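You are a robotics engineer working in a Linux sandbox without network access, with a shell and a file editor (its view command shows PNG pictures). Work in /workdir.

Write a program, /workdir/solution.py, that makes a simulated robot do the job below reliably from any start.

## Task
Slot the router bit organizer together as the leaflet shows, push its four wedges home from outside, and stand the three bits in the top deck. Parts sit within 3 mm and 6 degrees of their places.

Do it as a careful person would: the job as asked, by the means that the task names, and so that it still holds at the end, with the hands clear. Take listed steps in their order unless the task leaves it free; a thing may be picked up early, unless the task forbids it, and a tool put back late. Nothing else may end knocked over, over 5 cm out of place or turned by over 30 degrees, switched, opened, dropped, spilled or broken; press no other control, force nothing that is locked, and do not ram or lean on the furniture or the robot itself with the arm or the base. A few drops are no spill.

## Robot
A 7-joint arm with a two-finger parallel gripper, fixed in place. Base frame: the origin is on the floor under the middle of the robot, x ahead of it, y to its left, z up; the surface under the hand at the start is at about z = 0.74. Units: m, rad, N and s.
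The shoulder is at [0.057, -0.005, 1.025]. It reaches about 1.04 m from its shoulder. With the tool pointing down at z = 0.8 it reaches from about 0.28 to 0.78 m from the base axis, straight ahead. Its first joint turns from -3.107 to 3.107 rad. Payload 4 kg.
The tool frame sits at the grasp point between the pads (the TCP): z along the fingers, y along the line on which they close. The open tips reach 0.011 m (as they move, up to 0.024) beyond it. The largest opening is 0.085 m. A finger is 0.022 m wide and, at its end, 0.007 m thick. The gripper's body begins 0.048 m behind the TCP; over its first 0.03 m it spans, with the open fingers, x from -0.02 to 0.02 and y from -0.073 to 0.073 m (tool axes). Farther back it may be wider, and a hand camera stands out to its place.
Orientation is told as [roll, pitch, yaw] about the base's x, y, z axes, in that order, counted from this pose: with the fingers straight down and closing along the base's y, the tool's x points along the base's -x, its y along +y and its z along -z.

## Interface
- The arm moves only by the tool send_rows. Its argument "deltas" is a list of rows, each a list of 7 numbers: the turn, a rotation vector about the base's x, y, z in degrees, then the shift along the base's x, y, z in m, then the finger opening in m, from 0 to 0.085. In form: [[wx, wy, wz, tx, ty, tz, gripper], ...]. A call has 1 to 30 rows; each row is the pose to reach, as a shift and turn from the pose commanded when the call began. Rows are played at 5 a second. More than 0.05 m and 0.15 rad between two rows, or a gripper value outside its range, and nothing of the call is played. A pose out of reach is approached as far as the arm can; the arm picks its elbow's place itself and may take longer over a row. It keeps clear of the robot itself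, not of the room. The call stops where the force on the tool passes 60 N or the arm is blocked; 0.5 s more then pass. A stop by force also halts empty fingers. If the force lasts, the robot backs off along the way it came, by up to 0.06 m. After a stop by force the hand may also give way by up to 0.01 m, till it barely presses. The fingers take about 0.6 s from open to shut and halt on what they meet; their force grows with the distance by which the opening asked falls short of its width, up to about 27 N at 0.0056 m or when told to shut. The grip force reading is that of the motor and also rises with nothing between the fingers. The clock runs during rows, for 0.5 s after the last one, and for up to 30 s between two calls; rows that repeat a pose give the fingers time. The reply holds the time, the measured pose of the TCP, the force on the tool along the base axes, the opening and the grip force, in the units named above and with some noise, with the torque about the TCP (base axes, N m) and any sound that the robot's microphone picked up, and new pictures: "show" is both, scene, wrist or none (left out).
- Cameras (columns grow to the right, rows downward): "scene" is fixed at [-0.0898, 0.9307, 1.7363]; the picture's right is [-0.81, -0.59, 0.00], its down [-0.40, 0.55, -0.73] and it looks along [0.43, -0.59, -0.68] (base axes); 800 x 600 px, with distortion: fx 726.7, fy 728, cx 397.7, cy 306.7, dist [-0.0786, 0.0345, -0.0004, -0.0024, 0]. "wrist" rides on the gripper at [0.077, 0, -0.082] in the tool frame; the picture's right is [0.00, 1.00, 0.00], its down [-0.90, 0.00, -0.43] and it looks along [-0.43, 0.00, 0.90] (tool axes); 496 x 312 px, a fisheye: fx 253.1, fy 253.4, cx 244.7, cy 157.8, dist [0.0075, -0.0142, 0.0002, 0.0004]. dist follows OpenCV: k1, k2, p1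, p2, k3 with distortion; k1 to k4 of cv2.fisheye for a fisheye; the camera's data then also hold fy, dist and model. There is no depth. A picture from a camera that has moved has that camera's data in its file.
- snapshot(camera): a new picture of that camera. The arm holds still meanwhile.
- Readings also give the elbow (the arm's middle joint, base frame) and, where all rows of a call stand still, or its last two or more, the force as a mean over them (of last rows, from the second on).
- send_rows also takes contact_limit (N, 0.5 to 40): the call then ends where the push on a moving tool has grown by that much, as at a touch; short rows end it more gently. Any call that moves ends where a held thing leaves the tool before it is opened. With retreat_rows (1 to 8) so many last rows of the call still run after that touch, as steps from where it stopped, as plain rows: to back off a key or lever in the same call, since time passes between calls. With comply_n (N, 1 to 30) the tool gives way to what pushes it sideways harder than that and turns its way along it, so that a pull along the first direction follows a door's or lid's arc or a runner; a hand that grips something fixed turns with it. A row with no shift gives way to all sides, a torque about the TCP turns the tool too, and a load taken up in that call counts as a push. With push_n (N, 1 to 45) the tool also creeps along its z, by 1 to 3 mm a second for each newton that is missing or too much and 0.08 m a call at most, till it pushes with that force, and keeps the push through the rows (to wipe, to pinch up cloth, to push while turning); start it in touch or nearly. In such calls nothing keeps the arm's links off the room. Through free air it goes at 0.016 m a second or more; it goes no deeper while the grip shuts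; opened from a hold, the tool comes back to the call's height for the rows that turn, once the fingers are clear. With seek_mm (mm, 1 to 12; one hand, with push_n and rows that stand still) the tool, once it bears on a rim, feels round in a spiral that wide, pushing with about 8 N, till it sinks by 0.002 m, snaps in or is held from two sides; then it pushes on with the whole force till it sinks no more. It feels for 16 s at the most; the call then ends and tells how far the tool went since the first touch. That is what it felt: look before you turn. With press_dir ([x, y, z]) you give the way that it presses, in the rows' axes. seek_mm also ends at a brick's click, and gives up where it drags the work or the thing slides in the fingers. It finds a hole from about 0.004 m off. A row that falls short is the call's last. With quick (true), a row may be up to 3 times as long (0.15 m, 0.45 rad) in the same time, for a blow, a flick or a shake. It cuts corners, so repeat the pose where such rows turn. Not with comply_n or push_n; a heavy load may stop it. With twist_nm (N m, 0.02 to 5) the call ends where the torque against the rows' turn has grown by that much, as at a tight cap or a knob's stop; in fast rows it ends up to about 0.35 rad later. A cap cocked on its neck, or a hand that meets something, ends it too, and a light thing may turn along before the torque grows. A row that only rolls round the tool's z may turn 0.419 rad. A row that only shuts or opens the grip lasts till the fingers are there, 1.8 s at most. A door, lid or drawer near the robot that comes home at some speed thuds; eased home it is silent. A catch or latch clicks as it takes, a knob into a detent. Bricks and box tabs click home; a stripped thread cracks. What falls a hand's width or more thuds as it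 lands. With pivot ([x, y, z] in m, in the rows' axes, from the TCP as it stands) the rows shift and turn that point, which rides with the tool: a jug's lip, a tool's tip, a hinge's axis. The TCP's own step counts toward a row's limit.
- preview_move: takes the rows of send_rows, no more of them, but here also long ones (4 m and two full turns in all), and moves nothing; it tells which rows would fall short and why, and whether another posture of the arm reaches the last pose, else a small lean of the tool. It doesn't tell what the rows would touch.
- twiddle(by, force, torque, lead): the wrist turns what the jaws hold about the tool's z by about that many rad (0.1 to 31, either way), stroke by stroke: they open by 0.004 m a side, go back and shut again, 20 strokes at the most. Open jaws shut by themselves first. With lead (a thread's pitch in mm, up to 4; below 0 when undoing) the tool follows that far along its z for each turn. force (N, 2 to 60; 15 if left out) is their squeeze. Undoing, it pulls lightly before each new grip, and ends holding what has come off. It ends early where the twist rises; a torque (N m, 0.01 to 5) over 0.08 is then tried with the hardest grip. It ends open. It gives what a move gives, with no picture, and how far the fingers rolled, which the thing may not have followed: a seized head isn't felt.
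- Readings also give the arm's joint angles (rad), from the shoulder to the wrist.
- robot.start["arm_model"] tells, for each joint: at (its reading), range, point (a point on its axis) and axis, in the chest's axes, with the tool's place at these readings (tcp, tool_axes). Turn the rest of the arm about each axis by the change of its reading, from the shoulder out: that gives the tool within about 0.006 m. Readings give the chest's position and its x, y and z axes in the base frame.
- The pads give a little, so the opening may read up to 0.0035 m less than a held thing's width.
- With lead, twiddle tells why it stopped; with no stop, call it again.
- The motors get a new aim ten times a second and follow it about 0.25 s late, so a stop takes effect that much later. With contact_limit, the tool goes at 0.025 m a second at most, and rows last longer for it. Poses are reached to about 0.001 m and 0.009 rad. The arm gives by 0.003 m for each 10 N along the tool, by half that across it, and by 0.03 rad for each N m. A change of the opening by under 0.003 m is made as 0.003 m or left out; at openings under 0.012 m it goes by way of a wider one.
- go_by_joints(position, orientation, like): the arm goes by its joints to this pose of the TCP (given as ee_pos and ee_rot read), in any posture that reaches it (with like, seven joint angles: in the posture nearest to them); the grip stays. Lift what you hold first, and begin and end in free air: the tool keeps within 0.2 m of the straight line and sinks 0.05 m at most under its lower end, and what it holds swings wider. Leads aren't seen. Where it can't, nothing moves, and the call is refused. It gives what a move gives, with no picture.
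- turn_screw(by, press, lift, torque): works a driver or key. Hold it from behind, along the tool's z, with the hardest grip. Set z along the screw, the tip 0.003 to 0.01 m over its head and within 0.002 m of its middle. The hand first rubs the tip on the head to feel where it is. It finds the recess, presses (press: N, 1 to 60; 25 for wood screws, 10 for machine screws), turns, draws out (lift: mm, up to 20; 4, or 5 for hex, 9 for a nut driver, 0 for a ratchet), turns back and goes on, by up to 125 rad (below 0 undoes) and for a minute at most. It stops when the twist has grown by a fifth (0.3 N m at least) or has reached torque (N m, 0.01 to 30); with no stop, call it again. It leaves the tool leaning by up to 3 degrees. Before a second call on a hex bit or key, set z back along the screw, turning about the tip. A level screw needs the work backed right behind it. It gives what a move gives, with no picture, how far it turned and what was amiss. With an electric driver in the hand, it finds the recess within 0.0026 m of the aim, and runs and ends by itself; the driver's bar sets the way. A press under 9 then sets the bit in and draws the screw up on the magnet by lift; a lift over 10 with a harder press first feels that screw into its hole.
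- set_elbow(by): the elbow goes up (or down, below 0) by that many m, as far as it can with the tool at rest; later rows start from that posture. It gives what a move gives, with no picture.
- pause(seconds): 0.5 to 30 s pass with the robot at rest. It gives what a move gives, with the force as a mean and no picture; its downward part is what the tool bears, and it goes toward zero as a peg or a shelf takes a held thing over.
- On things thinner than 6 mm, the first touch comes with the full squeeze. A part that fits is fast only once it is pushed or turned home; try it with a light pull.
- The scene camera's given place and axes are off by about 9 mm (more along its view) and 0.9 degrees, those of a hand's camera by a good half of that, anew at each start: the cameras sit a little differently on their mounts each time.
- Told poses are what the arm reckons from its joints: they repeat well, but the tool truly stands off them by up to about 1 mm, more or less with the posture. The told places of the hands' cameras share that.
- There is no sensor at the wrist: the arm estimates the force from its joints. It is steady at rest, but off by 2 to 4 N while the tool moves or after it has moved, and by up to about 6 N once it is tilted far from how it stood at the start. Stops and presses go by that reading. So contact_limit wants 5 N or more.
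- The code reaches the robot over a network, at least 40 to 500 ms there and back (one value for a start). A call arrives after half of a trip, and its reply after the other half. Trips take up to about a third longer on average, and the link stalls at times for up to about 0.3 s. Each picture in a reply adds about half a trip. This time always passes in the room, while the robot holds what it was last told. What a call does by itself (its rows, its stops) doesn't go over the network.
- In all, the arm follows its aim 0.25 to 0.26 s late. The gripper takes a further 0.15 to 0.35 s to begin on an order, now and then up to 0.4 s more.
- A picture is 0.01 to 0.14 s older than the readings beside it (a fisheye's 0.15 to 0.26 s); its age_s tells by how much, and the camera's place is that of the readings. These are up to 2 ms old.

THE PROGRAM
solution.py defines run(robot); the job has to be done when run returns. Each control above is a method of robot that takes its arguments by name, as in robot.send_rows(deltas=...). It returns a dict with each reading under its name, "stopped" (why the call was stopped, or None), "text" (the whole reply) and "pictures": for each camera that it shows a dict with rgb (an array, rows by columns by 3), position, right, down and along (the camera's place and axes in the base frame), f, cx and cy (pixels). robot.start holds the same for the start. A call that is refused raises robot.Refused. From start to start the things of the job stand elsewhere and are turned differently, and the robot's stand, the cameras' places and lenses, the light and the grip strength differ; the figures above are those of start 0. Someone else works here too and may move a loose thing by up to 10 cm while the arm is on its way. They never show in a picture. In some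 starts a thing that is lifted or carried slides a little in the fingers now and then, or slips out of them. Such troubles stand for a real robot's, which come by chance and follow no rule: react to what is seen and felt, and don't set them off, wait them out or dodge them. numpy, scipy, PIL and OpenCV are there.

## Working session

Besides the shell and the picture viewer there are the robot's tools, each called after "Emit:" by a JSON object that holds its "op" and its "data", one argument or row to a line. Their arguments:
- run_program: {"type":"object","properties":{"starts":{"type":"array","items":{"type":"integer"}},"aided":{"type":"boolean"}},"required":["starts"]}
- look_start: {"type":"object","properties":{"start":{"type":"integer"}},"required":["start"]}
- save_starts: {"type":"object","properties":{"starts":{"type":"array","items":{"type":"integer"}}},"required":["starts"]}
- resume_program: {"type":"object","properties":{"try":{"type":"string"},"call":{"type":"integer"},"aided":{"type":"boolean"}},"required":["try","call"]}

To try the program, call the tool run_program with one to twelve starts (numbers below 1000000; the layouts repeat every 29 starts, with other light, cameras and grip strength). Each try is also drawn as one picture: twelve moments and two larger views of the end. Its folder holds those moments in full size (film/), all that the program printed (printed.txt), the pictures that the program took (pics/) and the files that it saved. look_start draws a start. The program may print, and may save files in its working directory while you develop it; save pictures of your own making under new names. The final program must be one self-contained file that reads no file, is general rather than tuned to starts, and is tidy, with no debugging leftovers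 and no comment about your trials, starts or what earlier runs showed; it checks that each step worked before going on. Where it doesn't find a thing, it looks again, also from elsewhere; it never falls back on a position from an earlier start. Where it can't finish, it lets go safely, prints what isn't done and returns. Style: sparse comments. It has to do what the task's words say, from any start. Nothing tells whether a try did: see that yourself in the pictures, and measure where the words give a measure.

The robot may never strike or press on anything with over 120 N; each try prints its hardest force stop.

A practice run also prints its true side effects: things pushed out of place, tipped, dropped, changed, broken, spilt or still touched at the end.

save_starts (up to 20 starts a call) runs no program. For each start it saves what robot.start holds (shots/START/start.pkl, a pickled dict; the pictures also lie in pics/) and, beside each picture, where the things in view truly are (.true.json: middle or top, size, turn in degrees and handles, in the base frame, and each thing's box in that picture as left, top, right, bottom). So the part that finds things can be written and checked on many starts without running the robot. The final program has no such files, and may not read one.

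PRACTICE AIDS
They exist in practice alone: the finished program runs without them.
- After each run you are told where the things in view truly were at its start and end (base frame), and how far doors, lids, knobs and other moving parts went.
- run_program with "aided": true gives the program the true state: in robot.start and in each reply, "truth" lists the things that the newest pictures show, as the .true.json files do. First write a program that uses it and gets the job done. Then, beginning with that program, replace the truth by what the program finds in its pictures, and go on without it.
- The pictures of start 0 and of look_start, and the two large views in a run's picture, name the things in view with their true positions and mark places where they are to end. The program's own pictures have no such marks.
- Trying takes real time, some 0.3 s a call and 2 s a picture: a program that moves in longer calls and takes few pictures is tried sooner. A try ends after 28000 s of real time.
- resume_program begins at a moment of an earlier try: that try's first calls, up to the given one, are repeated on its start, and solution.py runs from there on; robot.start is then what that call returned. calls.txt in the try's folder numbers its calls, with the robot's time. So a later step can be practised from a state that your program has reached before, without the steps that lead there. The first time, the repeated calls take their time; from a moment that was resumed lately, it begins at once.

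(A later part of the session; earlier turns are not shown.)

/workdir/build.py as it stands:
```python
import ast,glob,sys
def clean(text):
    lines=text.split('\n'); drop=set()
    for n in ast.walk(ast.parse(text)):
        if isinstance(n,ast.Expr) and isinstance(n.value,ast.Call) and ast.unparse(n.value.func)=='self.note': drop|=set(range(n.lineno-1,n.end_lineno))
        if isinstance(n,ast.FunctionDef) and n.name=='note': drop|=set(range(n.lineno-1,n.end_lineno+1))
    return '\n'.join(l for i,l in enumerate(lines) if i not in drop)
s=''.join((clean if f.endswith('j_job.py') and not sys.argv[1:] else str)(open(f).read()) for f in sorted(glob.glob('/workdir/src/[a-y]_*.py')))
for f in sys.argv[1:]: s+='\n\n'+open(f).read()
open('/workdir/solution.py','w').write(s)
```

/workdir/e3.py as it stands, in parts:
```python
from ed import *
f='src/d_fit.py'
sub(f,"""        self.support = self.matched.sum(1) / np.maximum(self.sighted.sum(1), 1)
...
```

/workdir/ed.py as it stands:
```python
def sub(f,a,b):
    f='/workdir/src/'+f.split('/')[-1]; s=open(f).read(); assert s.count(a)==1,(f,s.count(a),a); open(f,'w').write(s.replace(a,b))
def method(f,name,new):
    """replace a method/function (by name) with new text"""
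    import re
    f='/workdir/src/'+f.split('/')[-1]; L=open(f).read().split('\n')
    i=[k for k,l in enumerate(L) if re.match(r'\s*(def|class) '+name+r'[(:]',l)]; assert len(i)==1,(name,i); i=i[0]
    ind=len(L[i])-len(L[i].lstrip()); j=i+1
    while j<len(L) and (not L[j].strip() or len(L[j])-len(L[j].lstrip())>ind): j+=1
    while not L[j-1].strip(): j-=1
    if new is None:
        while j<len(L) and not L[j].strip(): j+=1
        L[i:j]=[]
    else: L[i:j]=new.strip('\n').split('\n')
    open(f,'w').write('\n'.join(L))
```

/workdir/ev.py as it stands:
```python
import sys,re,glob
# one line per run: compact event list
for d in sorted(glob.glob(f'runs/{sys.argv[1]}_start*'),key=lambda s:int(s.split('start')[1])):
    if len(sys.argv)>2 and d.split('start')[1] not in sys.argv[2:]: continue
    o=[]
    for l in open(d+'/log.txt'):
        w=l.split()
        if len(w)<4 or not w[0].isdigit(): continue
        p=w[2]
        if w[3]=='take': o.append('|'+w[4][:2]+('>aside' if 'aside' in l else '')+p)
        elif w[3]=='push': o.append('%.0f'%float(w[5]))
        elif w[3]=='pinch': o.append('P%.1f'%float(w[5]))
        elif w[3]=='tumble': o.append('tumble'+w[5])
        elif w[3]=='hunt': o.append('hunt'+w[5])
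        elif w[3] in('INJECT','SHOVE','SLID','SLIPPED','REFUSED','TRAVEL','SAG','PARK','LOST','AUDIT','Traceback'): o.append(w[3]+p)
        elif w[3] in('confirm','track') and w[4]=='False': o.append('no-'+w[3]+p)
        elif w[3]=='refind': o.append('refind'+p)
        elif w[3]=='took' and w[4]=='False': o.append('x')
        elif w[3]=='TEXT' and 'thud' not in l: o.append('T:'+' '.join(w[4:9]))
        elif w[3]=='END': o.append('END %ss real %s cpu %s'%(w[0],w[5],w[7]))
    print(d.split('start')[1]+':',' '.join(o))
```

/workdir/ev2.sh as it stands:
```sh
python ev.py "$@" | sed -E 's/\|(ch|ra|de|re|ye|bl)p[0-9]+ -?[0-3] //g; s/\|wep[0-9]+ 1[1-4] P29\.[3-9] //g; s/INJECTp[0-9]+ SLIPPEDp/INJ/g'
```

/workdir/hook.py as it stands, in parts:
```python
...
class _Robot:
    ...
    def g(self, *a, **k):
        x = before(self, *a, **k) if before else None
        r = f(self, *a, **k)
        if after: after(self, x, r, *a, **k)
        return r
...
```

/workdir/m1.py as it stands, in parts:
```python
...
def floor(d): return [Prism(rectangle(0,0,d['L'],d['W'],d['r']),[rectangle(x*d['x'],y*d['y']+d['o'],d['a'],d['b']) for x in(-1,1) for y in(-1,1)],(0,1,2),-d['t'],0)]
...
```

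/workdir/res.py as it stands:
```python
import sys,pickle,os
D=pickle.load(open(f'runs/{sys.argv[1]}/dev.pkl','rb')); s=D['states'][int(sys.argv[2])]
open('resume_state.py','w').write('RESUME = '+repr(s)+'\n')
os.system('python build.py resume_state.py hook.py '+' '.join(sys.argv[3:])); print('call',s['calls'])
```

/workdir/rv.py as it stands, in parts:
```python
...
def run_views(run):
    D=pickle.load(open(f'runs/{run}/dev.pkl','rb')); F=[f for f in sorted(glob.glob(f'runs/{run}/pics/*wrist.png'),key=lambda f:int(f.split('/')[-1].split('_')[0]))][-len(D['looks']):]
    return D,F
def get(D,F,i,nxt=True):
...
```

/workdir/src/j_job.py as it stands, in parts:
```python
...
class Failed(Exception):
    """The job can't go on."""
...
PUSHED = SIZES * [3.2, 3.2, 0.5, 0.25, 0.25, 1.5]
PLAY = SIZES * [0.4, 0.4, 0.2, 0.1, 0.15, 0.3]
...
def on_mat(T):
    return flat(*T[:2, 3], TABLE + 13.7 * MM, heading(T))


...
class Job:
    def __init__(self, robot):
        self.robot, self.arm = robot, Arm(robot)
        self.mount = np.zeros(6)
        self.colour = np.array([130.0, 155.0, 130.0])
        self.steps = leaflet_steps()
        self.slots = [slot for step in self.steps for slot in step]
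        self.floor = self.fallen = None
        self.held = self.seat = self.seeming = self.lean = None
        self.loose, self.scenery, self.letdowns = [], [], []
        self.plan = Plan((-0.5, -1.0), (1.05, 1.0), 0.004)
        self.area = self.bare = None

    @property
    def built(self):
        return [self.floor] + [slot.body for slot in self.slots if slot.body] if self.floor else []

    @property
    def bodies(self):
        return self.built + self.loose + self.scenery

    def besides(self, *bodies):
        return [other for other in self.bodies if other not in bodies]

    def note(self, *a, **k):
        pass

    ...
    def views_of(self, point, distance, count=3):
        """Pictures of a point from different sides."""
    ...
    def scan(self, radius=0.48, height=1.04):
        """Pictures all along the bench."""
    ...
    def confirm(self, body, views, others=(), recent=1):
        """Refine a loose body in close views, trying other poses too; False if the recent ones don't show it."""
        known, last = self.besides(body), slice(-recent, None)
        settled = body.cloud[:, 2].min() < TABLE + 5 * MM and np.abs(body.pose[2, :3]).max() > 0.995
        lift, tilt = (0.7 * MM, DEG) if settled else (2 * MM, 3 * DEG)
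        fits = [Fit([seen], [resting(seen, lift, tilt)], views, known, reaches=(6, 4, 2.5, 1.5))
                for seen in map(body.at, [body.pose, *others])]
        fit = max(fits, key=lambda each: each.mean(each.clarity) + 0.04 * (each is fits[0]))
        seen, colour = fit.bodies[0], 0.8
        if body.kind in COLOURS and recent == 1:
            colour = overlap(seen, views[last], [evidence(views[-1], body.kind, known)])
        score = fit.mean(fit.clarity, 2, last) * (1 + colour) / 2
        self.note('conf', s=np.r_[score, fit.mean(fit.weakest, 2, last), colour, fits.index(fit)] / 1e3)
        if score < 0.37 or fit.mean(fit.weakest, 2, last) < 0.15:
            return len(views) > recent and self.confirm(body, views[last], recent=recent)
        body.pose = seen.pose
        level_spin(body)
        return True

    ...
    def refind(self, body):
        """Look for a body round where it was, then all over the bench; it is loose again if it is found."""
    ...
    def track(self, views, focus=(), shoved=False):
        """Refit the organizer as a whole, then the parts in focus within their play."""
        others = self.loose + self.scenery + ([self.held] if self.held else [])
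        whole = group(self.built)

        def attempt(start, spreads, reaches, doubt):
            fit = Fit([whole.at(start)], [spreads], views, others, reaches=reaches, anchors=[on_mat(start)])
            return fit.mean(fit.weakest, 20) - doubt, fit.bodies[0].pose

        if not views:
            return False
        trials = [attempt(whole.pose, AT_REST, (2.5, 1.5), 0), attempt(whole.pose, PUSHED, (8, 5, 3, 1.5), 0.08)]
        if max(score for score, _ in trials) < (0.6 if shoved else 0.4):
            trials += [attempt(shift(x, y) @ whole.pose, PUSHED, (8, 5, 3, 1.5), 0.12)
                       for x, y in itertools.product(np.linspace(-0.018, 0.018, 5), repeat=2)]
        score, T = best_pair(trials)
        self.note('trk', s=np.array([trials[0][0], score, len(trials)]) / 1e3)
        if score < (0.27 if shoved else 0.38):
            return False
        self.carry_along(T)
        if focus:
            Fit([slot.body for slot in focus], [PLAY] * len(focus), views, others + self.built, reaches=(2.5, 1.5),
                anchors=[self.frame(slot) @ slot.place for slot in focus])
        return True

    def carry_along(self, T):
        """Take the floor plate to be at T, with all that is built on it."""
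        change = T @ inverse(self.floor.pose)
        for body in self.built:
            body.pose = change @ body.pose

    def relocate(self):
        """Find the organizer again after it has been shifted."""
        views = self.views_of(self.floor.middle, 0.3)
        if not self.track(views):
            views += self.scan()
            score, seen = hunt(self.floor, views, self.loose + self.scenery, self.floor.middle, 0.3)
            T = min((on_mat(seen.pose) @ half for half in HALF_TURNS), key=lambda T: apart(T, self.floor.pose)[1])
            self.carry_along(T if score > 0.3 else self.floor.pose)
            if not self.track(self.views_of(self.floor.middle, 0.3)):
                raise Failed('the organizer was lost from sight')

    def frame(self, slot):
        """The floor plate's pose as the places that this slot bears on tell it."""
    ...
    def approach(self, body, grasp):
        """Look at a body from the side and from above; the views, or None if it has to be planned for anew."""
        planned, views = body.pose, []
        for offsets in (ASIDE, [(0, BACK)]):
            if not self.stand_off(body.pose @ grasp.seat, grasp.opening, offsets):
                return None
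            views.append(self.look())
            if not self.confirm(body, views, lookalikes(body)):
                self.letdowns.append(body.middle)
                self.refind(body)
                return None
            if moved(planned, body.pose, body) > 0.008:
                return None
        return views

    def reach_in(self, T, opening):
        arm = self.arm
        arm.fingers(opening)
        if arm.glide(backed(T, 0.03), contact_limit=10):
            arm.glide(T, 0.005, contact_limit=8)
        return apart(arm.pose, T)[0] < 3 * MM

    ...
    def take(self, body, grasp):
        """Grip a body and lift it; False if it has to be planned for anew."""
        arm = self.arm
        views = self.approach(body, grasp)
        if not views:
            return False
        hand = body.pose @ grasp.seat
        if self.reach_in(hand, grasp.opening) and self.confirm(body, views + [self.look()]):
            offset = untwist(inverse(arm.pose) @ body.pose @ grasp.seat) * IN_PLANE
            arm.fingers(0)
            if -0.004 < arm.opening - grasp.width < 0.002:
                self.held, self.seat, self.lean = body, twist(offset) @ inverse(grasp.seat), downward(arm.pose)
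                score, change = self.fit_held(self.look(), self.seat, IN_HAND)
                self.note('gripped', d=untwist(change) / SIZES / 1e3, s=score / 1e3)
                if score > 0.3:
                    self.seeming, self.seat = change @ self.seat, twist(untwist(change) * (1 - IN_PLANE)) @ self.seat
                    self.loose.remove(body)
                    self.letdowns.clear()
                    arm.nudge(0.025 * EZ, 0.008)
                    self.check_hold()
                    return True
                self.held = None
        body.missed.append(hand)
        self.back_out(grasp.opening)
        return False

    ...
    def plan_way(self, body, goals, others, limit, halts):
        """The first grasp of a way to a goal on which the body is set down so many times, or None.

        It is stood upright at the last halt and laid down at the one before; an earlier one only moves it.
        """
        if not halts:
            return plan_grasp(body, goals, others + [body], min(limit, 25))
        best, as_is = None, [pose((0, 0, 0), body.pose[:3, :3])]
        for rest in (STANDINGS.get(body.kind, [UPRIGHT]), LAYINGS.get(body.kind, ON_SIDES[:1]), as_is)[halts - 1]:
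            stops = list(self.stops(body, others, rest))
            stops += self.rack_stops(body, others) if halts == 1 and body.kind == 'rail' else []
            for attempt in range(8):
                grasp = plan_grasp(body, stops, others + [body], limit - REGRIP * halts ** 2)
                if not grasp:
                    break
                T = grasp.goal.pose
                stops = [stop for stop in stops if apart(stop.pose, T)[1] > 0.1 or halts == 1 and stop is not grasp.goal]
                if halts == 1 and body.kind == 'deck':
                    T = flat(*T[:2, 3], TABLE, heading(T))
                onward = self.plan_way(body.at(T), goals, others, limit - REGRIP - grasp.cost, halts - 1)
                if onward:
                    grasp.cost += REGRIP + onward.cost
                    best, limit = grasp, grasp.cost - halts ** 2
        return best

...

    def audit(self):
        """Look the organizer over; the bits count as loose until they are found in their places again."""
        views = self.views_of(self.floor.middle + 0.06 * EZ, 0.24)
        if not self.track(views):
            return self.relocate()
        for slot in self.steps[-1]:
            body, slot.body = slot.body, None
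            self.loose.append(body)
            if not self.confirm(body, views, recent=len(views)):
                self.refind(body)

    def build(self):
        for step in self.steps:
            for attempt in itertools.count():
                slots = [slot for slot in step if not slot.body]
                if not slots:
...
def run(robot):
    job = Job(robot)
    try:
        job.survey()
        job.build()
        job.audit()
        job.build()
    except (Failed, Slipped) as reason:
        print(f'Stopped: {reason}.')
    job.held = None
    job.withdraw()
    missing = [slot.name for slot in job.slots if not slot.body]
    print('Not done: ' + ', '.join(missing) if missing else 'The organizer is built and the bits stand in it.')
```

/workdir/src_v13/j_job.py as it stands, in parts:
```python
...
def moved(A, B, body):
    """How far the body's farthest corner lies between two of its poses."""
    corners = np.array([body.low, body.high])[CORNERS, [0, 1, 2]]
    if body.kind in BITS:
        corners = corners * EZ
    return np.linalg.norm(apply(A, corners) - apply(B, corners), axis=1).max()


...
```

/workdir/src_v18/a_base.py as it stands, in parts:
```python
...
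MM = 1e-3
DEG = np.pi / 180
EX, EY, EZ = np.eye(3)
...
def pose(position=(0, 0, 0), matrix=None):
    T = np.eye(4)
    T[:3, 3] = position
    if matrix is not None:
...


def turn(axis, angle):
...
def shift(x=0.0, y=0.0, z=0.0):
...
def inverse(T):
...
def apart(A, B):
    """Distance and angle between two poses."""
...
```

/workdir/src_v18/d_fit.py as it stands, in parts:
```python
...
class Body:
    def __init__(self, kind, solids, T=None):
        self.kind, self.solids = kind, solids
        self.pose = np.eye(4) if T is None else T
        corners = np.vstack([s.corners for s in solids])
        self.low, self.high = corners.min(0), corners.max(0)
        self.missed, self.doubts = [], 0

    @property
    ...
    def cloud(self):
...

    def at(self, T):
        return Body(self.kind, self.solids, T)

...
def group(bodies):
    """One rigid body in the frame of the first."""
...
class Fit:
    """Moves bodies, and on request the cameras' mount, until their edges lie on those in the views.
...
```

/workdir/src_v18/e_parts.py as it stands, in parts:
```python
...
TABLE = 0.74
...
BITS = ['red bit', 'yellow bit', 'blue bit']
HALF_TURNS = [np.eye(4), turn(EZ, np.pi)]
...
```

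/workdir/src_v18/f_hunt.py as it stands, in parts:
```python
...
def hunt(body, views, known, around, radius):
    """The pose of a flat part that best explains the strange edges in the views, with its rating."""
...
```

View /workdir/v/a.jpg

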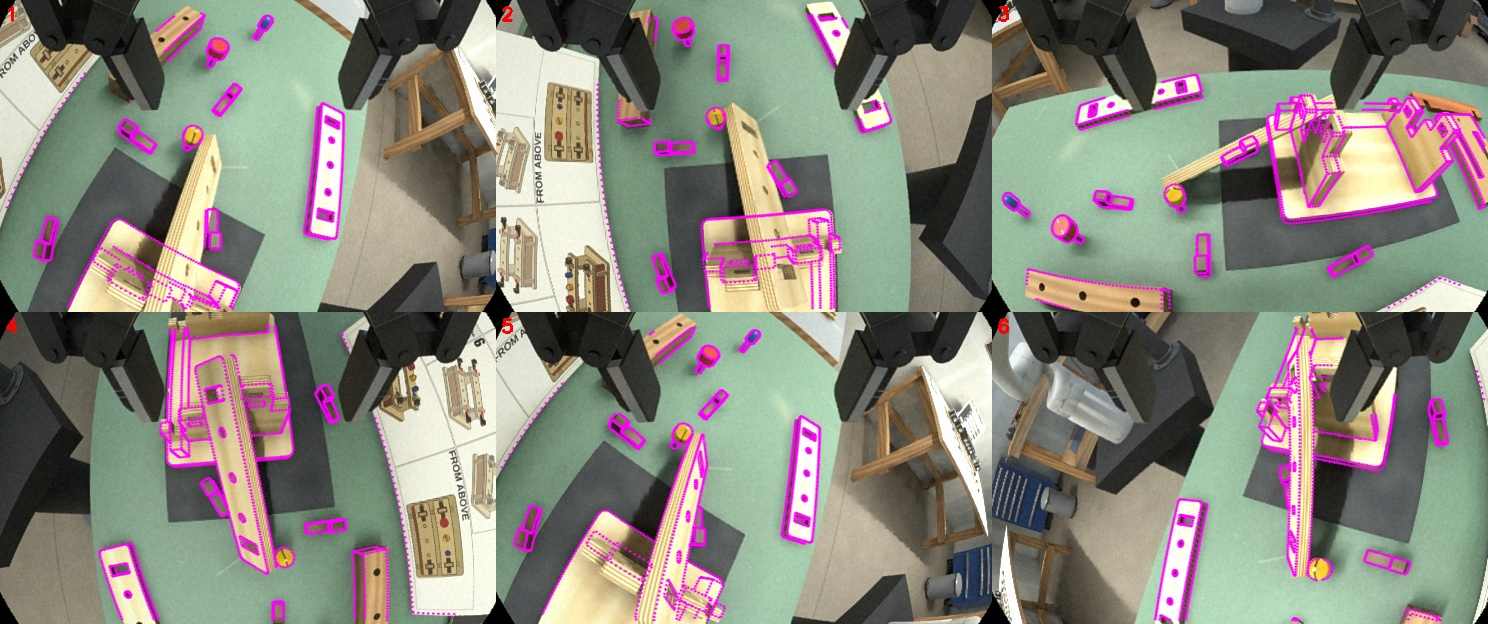

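```bash
cd /workdir && python - <<'E'
from ed import *
sub('d_fit.py','''        self.missed, self.doubts = [], 0
''','''        self.views, self.missed, self.doubts = [], [], 0
''')
sub('d_fit.py','''    def at(self, T):
        return Body(''','''    @property
    def settled(self):
        return self.cloud[:, 2].min() < TABLE + 5 * MM and np.abs(self.pose[2, :3]).max() > 0.995

    def at(self, T):
        return Body(''')
sub('j_job.py','''        settled = body.cloud[:, 2].min() < TABLE + 5 * MM and np.abs(body.pose[2, :3]).max() > 0.995
        lift, tilt = (0.7 * MM, DEG) if settled else''','''        lift, tilt = (0.7 * MM, DEG) if body.settled else''')
sub('j_job.py','''            body.pose = seen.pose
            self.loose.append(body)
''','''            body.pose, body.views = seen.pose, views
            self.loose.append(body)
''')
sub('j_job.py','''        """Look at a body from the side and from above; the views, or None if it has to be planned for anew."""
        planned, views = body.pose, []
''','''        """Look at a body from the side and from above; the views, or None if it has to be planned for anew.

        One view doesn't tell the place of a body that leans, so those in which it was found are kept.
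        """
        planned, views = body.pose, [] if body.settled else body.views
''')
sub('j_job.py','''        hand = body.pose @ grasp.seat
        if self.reach_in(''','''        hand, body.views = body.pose @ grasp.seat, []
        if self.reach_in(''')
sub('j_job.py','''                stops = [stop for stop in stops if apart(stop.pose, T)[1] > 0.1 or halts == 1 and stop is not grasp.goal]
''','''                stops = [stop for stop in stops
                         if apart(stop.pose, T)[1] > 0.1 or halts == 1 and stop is not grasp.goal]
''')
E
sed -n '/def approach/,/def reach_in/p' src/j_job.py
```

```text
    def approach(self, body, grasp):
        """Look at a body from the side and from above; the views, or None if it has to be planned for anew.

        One view doesn't tell the place of a body that leans, so those in which it was found are kept.
        """
        planned, views = body.pose, [] if body.settled else body.views
        for offsets in (ASIDE, [(0, BACK)]):
            if not self.stand_off(body.pose @ grasp.seat, grasp.opening, offsets):
                return None
            views.append(self.look())
            if not self.confirm(body, views, lookalikes(body)):
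                self.letdowns.append(body.middle)
                self.refind(body)
                return None
            if moved(planned, body.pose, body) > 0.008:
                return None
        return views

    def reach_in(self, T, opening):
```

```bash
cd /workdir && python res.py 024_start88 17
```

```text
call 331
```

Emit:
{"op": "resume_program", "data": {
  "try": "024_start88",
  "call": 331,
  "aided": true
}}

```text
start 88: the program ran to its end; ended at 1810 s after 396 calls; force stops 0; side effects: none; picture: runs/026_start88/film.png
truly, at the start (base frame, m): organizer floor middle [0.328, 0.417, 0.748], turned -46.0 degrees; stepped cheek middle [0.174, 0.591, 0.798], turned -45.0 degrees; stepped cheek middle [0.132, 0.634, 0.798], turned -45.0 degrees; notched rail middle [0.01, 0.719, 0.758], turned -14.0 degrees; drilled deck middle [0.447, 0.107, 0.746], turned -33.0 degrees; locking wedge middle [0.451, 0.474, 0.751], turned 153.0 degrees; locking wedge middle [0.568, 0.23, 0.75], turned -52.0 degrees; drilled deck middle [0.559, 0.147, 0.746], turned -45.0 degrees; locking wedge middle [0.537, 0.351, 0.75], turned 44.0 degrees; locking wedge middle [0.418, 0.298, 0.752], turned 160.0 degrees; red router bit middle [0.632, 0.233, 0.762], turned 59.0 degrees; yellow router bit middle [0.515, 0.296, 0.765], turned -56.0 degrees; blue router bit middle [0.69, 0.135, 0.766], turned 35.0 degrees
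truly, at the end (base frame, m): organizer floor middle [0.328, 0.418, 0.748], turned -46.0 degrees; stepped cheek middle [0.273, 0.469, 0.798], turned -46.0 degrees; stepped cheek middle [0.378, 0.361, 0.798], turned -46.0 degrees; notched rail middle [0.066, 0.542, 0.746], turned 126.0 degrees; drilled deck middle [0.308, 0.399, 0.796], turned -46.0 degrees; locking wedge middle [0.254, 0.454, 0.812], turned 134.0 degrees; locking wedge middle [0.404, 0.384, 0.846], turned -46.0 degrees; drilled deck middle [0.35, 0.44, 0.83], turned -46.0 degrees; locking wedge middle [0.361, 0.343, 0.812], turned -46.0 degrees; locking wedge middle [0.297, 0.495, 0.846], turned 134.0 degrees; red router bit middle [0.322, 0.47, 0.83], turned 103.0 degrees; yellow router bit middle [0.35, 0.44, 0.833], turned 70.0 degrees; blue router bit middle [0.38, 0.41, 0.834], turned 79.0 degrees; leaflet middle [0.626, 0.54, 0.873], turned -38.0 degrees
The organizer is built and the bits stand in it.
```

```bash
cd /workdir && sh ev2.sh 026; grep -v " conf s\| trk s\|jump" runs/026_start88/log.txt | cut -c1-150 | sed -n 6,34p
```

```text
88: |de>asidep0 no-confirmp1 hunt0.6 refindp4 x |de>asidep4 hunt0.22 refindp12 |dep12 T:out of reach, approached as T:out of reach, approached as x hunt0.25 refindp26 |dep26 T:out of reach, approached as T:out of reach, approached as T:out of reach, approached as T:out of reach, approached as TRAVELp27 x REFUSEDp27 SHOVEp27 REFUSEDp27 hunt0.28 refindp30 |wep47 x |yep81 no-confirmp82 refindp85 x |ye>asidep94 |ye>asidep99 AUDITp113 END 1810s real 799 cpu 124
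893 c342 p4   refind deck True [429. 329. 806.] [ 0.45  0.73 -0.51]
893 c342 p4  took False opening 85.1
893 c342 p4 FILL 1 ['lower deck']
893 c342 p4  take deck [429. 329. 806.] cost 10.7 lean 30 open 30/24 seat [-12.8  24.3   6. ] -> aside
919 c348 p5   confirm True [ 0.05 -0.27  0.21  0.16 -0.05  0.09] z 740.3
922 c350 p6   confirm True [ 0.02  0.02 -0.05 -0.13 -0.04 -0.11] z 740.5
930 c354 p7   confirm True [-0.02 -0.39  0.06 -0.03 -0.01 -0.2 ] z 740.4
932 c356 p8    gripped d [ 0.02  0.6   0.14 -0.27  0.34 -0.44] s 0.68 F 0
935 c357 p8  took True opening 11.9
943 c359 p9    inhand d [-0.06 -0.   -0.07  0.    0.15  0.  ] s [0.76 0.76] F 0
965 c369 p12   track True [-1.7   3.04  0.14  0.08  0.1  -0.08]
965 c369 p12    hunt s 0.22 F 0
965 c369 p12   refind deck True [-59. 655. 750.] [ 0.   -0.09  1.  ]
965 c369 p12 FILL 2 ['lower deck']
965 c369 p12  take deck [-59. 655. 750.] cost 1.0 lean 9 open 64/58 seat [ 2.6  0.  25.6] -> lower deck
981 c371 p13   confirm True [-0.43 -0.99  0.19 -0.58 -0.64 -0.24] z 740.9
984 c373 p14   confirm True [ 0.33 -0.64  0.8  -9.24  0.59  0.25] z 739.2
988 c375 p14   TEXT out of reach, approached as far as the arm can: row 2 (row 2: joint 4 at its end (1 is at the shoulder); short by 0.008 m and 0.07
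991 c377 p14   TEXT out of reach, approached as far as the arm can: row 2 (row 2: joint 4 at its end (1 is at the shoulder); short by 0.011 m and 0.0 
991 c377 p14  took False opening 64.0
991 c377 p14 FILL 3 ['lower deck']
991 c377 p14  take deck [449. 107. 745.] cost 0.4 lean 2 open 64/58 seat [ 0.   0.  24.3] -> lower deck
1013 c383 p15   confirm True [ 0.5   0.19  0.4  -0.97  0.01  0.  ] z 739.2
1016 c385 p16   confirm True [ 0.02  0.04  0.06 -0.62  0.04  0.01] z 739.4
1024 c389 p17   confirm True [-0.02  0.04 -0.05 -0.18 -0.05  0.01] z 739.4
1027 c391 p18    gripped d [-0.01 -0.07  0.19  0.03 -0.13 -0.1 ] s 0.73 F 0
1029 c392 p18  took True opening 45.9
1035 c394 p19    inhand d [-0.44  0.   -0.19  0.    0.06  0.  ] s [0.76 0.76] F 0
1035 c394 p19   track True [ 1.28 -2.87  0.18  0.01 -0.24 -0.39] [-0.03  0.01  0.02 -0.    0.01 -0.03] [-0.01  0.05 -0.08  0.02  0.04  0.12]
```

```bash
cd /workdir && awk '$3=="p9"{f=1} f&&$3=="p15"{exit} f' runs/026_start88/log.txt | cut -c1-260; awk '$3=="p23"{f=1} f&&$3=="p31"{exit} f' runs/026_start88/log.txt | grep -v "conf s"| cut -c1-230; python rv.py 026_start88 "[9,10,11,12,13,26]" 3 1
```

```text
943 c359 p9    inhand d [-0.06 -0.   -0.07  0.    0.15  0.  ] s [0.76 0.76] F 0
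965 c369 p12    trk s [0.51 0.61 2.  ] F 0
965 c369 p12   track True [-1.7   3.04  0.14  0.08  0.1  -0.08]
965 c369 p12    hunt s 0.22 F 0
965 c369 p12   refind deck True [-59. 655. 750.] [ 0.   -0.09  1.  ]
965 c369 p12 FILL 2 ['lower deck']
965 c369 p12  take deck [-59. 655. 750.] cost 1.0 lean 9 open 64/58 seat [ 2.6  0.  25.6] -> lower deck
981 c371 p13    conf s [0.49 0.62 0.87 0.  ] F 0
981 c371 p13   confirm True [-0.43 -0.99  0.19 -0.58 -0.64 -0.24] z 740.9
984 c373 p14    conf s [0.83 0.94 0.93 0.  ] F 0
984 c373 p14   confirm True [ 0.33 -0.64  0.8  -9.24  0.59  0.25] z 739.2
988 c375 p14   TEXT out of reach, approached as far as the arm can: row 2 (row 2: joint 4 at its end (1 is at the shoulder); short by 0.008 m and 0.07 rad)
991 c377 p14   TEXT out of reach, approached as far as the arm can: row 2 (row 2: joint 4 at its end (1 is at the shoulder); short by 0.011 m and 0.0 rad)
991 c377 p14  took False opening 64.0
991 c377 p14 FILL 3 ['lower deck']
991 c377 p14  take deck [449. 107. 745.] cost 0.4 lean 2 open 64/58 seat [ 0.   0.  24.3] -> lower deck
1011 c381 p14   jump [ 0.2   0.26  0.02  1.64  0.01  1.26 -0.76]
1056 c404 p23    trk s [0.76 0.76 2.  ] F 0
1056 c404 p23   track True [-0.14  0.17  0.13 -0.02 -0.08  0.  ] [ 0.09  0.22  0.06  0.04 -0.04 -0.11] [-0.19  0.23 -0.12  0.04  0.08  0.12]
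1056 c404 p23   confirm True [ 0.1  -0.29 -0.37 -0.06 -0.35  0.03] z 789.0
1056 c404 p23 FILL 4 ['lower deck']
1056 c404 p23    adopt lower deck astray 0.75 short -0.37 F 0
1056 c404 p23 FILL 5 ['top deck']
1083 c411 p25   jump [ 1.53  0.66 -0.05  1.03 -0.22  1.5   1.76]
1085 c413 p26    trk s [0.71 0.71 2.  ] F 0
1085 c413 p26   track True [-0.47  1.41 -0.1  -0.02  0.11 -0.19]
1085 c413 p26    hunt s 0.25 F 0
1085 c413 p26   refind deck True [-58. 654. 751.] [-0.   -0.14  0.99]
1085 c413 p26 FILL 6 ['top deck']
1085 c413 p26  take deck [-58. 654. 751.] cost 5.6 lean 24 open 64/58 seat [ 8.7  0.  27.1] -> top deck
1099 c415 p27   confirm True [-0.05 -1.15  1.04 -7.17 -0.14 -0.  ] z 739.6
1102 c416 p27   TEXT out of reach, approached as far as the arm can: row 3 (row 3: joint 4 at its end (1 is at the shoulder); short by 0.006 m and 0.017 rad)
1106 c418 p27   jump [ 1.51  0.86  0.01  0.71 -0.39  1.85  1.56]
1108 c419 p27   TEXT out of reach, approached as far as the arm can: row 6 (row 6: joint 4 at its end (1 is at the shoulder); short by 0.029 m and 0.0 rad)
1112 c421 p27   jump [ 1.51  0.87  0.    0.7  -0.38  1.85  1.55]
1115 c422 p27   TEXT out of reach, approached as far as the arm can: row 6 (row 6: joint 4 at its end (1 is at the shoulder); short by 0.025 m and 0.0 rad)
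1119 c424 p27   jump [ 1.51  0.86  0.    0.72 -0.38  1.84  1.56]
1122 c425 p27   TEXT out of reach, approached as far as the arm can: row 6 (row 6: joint 4 at its end (1 is at the shoulder); short by 0.03 m and 0.0 rad)
1126 c427 p27   jump [ 1.51  0.87  0.    0.71 -0.38  1.85  1.56]
1126 c427 p27   TRAVEL FAILED [-0.03  0.67  0.82]
1126 c427 p27  took False opening 64.0
1126 c427 p27 FILL 7 ['top deck']
1141 c429 p27 REFUSED go_by_joints it found no way there; nothing moved
1144 c430 p27    SHOVE F [ 0.2 -1.2  1. ]
1161 c438 p27 REFUSED go_by_joints it found no way there; nothing moved
1174 c444 p30    trk s [0.73 0.73 2.  ] F 0
1174 c444 p30   track True [-0.43  0.71 -0.05  0.1   0.01 -0.04]
1174 c444 p30    hunt s 0.28 F 0
1174 c444 p30   refind deck True [-18. 663. 746.] [ 0.   -0.02  1.  ]
1174 c444 p30 FILL 8 ['top deck']
1174 c444 p30  take deck [-18. 663. 746.] cost 0.3 lean 1 open 64/58 seat [ 0.   0.  24.3] -> top deck
```

View /workdir/v/a.jpg

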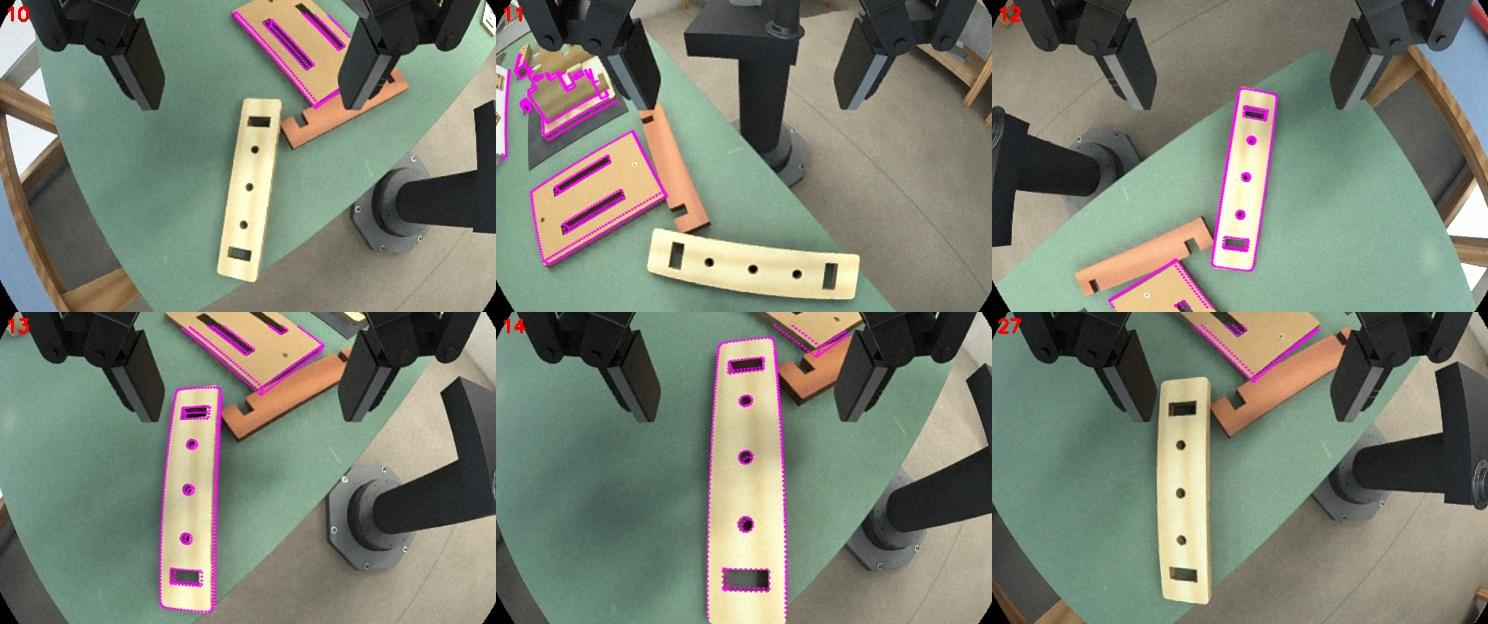

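```bash
cd /workdir && python - <<'E'
from ed import *
sub('j_job.py',"            if moved(planned, body.pose, body) > 0.008:","            if moved(planned, body.pose, body) > 0.008 or apart(planned, body.pose)[1] > 6 * DEG:")
E
cat > au.py <<'E'
from rv import *
import os
R=[]
for d in sorted(glob.glob('runs/02[0146]_start*')):
    run=os.path.basename(d); a=[l for l in open(d+'/log.txt') if 'AUDIT' in l]
    if not a: continue
    p=int(a[0].split()[2][1:]); D,F=run_views(run)
    if len(F)<p+3: continue
    G=[get(D,F,i,nxt=False) for i in range(p,p+3)]; views=[g[0] for g in G]; built=G[0][1]; others=G[0][3]
    whole=group(built); Fit([whole],[PUSHED/3],views,others,reaches=(4,2.5,1.5)); ch=whole.pose@inverse(built[0].pose)
    for b in built: b.pose=ch@b.pose
    f=Fit(built[1:10],[PLAY]*9,views,others+built,reaches=(2.5,1.5))
    s=(f.clarity*f.sighted).sum(1)/(f.sighted.sum(1)+4); R.append(s)
    if run.startswith('026'): print(run,s.round(2))
R=np.array(R[:-1]); print(len(R)); print(np.percentile(R,[0,10,50],axis=0).round(2))
E
python au.py
```

```text
026_start88 [0.6  0.62 0.27 0.83 0.82 0.7  0.71 0.67 0.68]
29
[[0.44 0.46 0.59 0.71 0.73 0.39 0.48 0.52 0.5 ]
 [0.52 0.51 0.7  0.74 0.75 0.57 0.58 0.55 0.58]
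 [0.58 0.55 0.76 0.81 0.8  0.68 0.67 0.62 0.66]]
```

```bash
cd /workdir && python - <<'E'
from ed import *
method('j_job.py','audit','''    def audit(self):
        """Look the organizer over; the bits count as loose until they are found in their places again."""
        views = self.views_of(self.floor.middle + 0.06 * EZ, 0.24)
        if not self.track(views):
            views = self.relocate()
        joined = [slot for slot in self.slots if slot.kind not in BITS]
        fit = Fit([slot.body for slot in joined], [PLAY] * len(joined), views, self.bodies, reaches=(2.5, 1.5))
        self.unseen = [slot for slot, clarity, sighted in zip(joined, fit.clarity, fit.sighted)
                       if clarity @ sighted < 0.33 * sighted.sum()]
        for slot in self.steps[-1]:
            body, slot.body = slot.body, None
            self.loose.append(body)
            if not self.confirm(body, views, recent=len(views)):
                self.refind(body)
''')
method('j_job.py','relocate','''    def relocate(self):
        """Find the organizer again after it has been shifted; the views that show it."""
        views = self.views_of(self.floor.middle, 0.3)
        if not self.track(views):
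            score, seen = hunt(self.floor, views + self.scan(), self.loose + self.scenery, self.floor.middle, 0.3)
            T = min((on_mat(seen.pose) @ half for half in HALF_TURNS), key=lambda T: apart(T, self.floor.pose)[1])
            self.carry_along(T if score > 0.3 else self.floor.pose)
            views = self.views_of(self.floor.middle, 0.3)
            if not self.track(views):
                raise Failed('the organizer was lost from sight')
        return views
''')
sub('j_job.py',"self.loose, self.scenery, self.letdowns = [], [], []","self.loose, self.scenery, self.letdowns, self.unseen = [], [], [], []")
sub('j_job.py',"for slot in job.slots if not slot.body]","for slot in job.slots if not slot.body or slot in job.unseen]")
sub('j_job.py',"""                       for x, y in itertools.product(np.linspace(-0.018, 0.018, 5), repeat=2)]
""","""                       for x, y in itertools.product(np.linspace(-0.018, 0.018, 5), repeat=2)]
        if max(score for score, _ in trials) < 0.4:
            trials += [attempt(shift(x, y) @ whole.pose @ turn(EZ, yaw * DEG), PUSHED, (8, 5, 3, 1.5), 0.12)
                       for yaw in (-5, 5) for x, y in itertools.product((-0.009, 0, 0.009), repeat=2)]
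""")
E
awk 'length>120{print FILENAME":"FNR": "$0}' src/[a-y]_*.py | grep -v self.note; python build.py hook.py inject.py && python -c "import solution" && cp -r src src_v19
```

```text
(no output)
```

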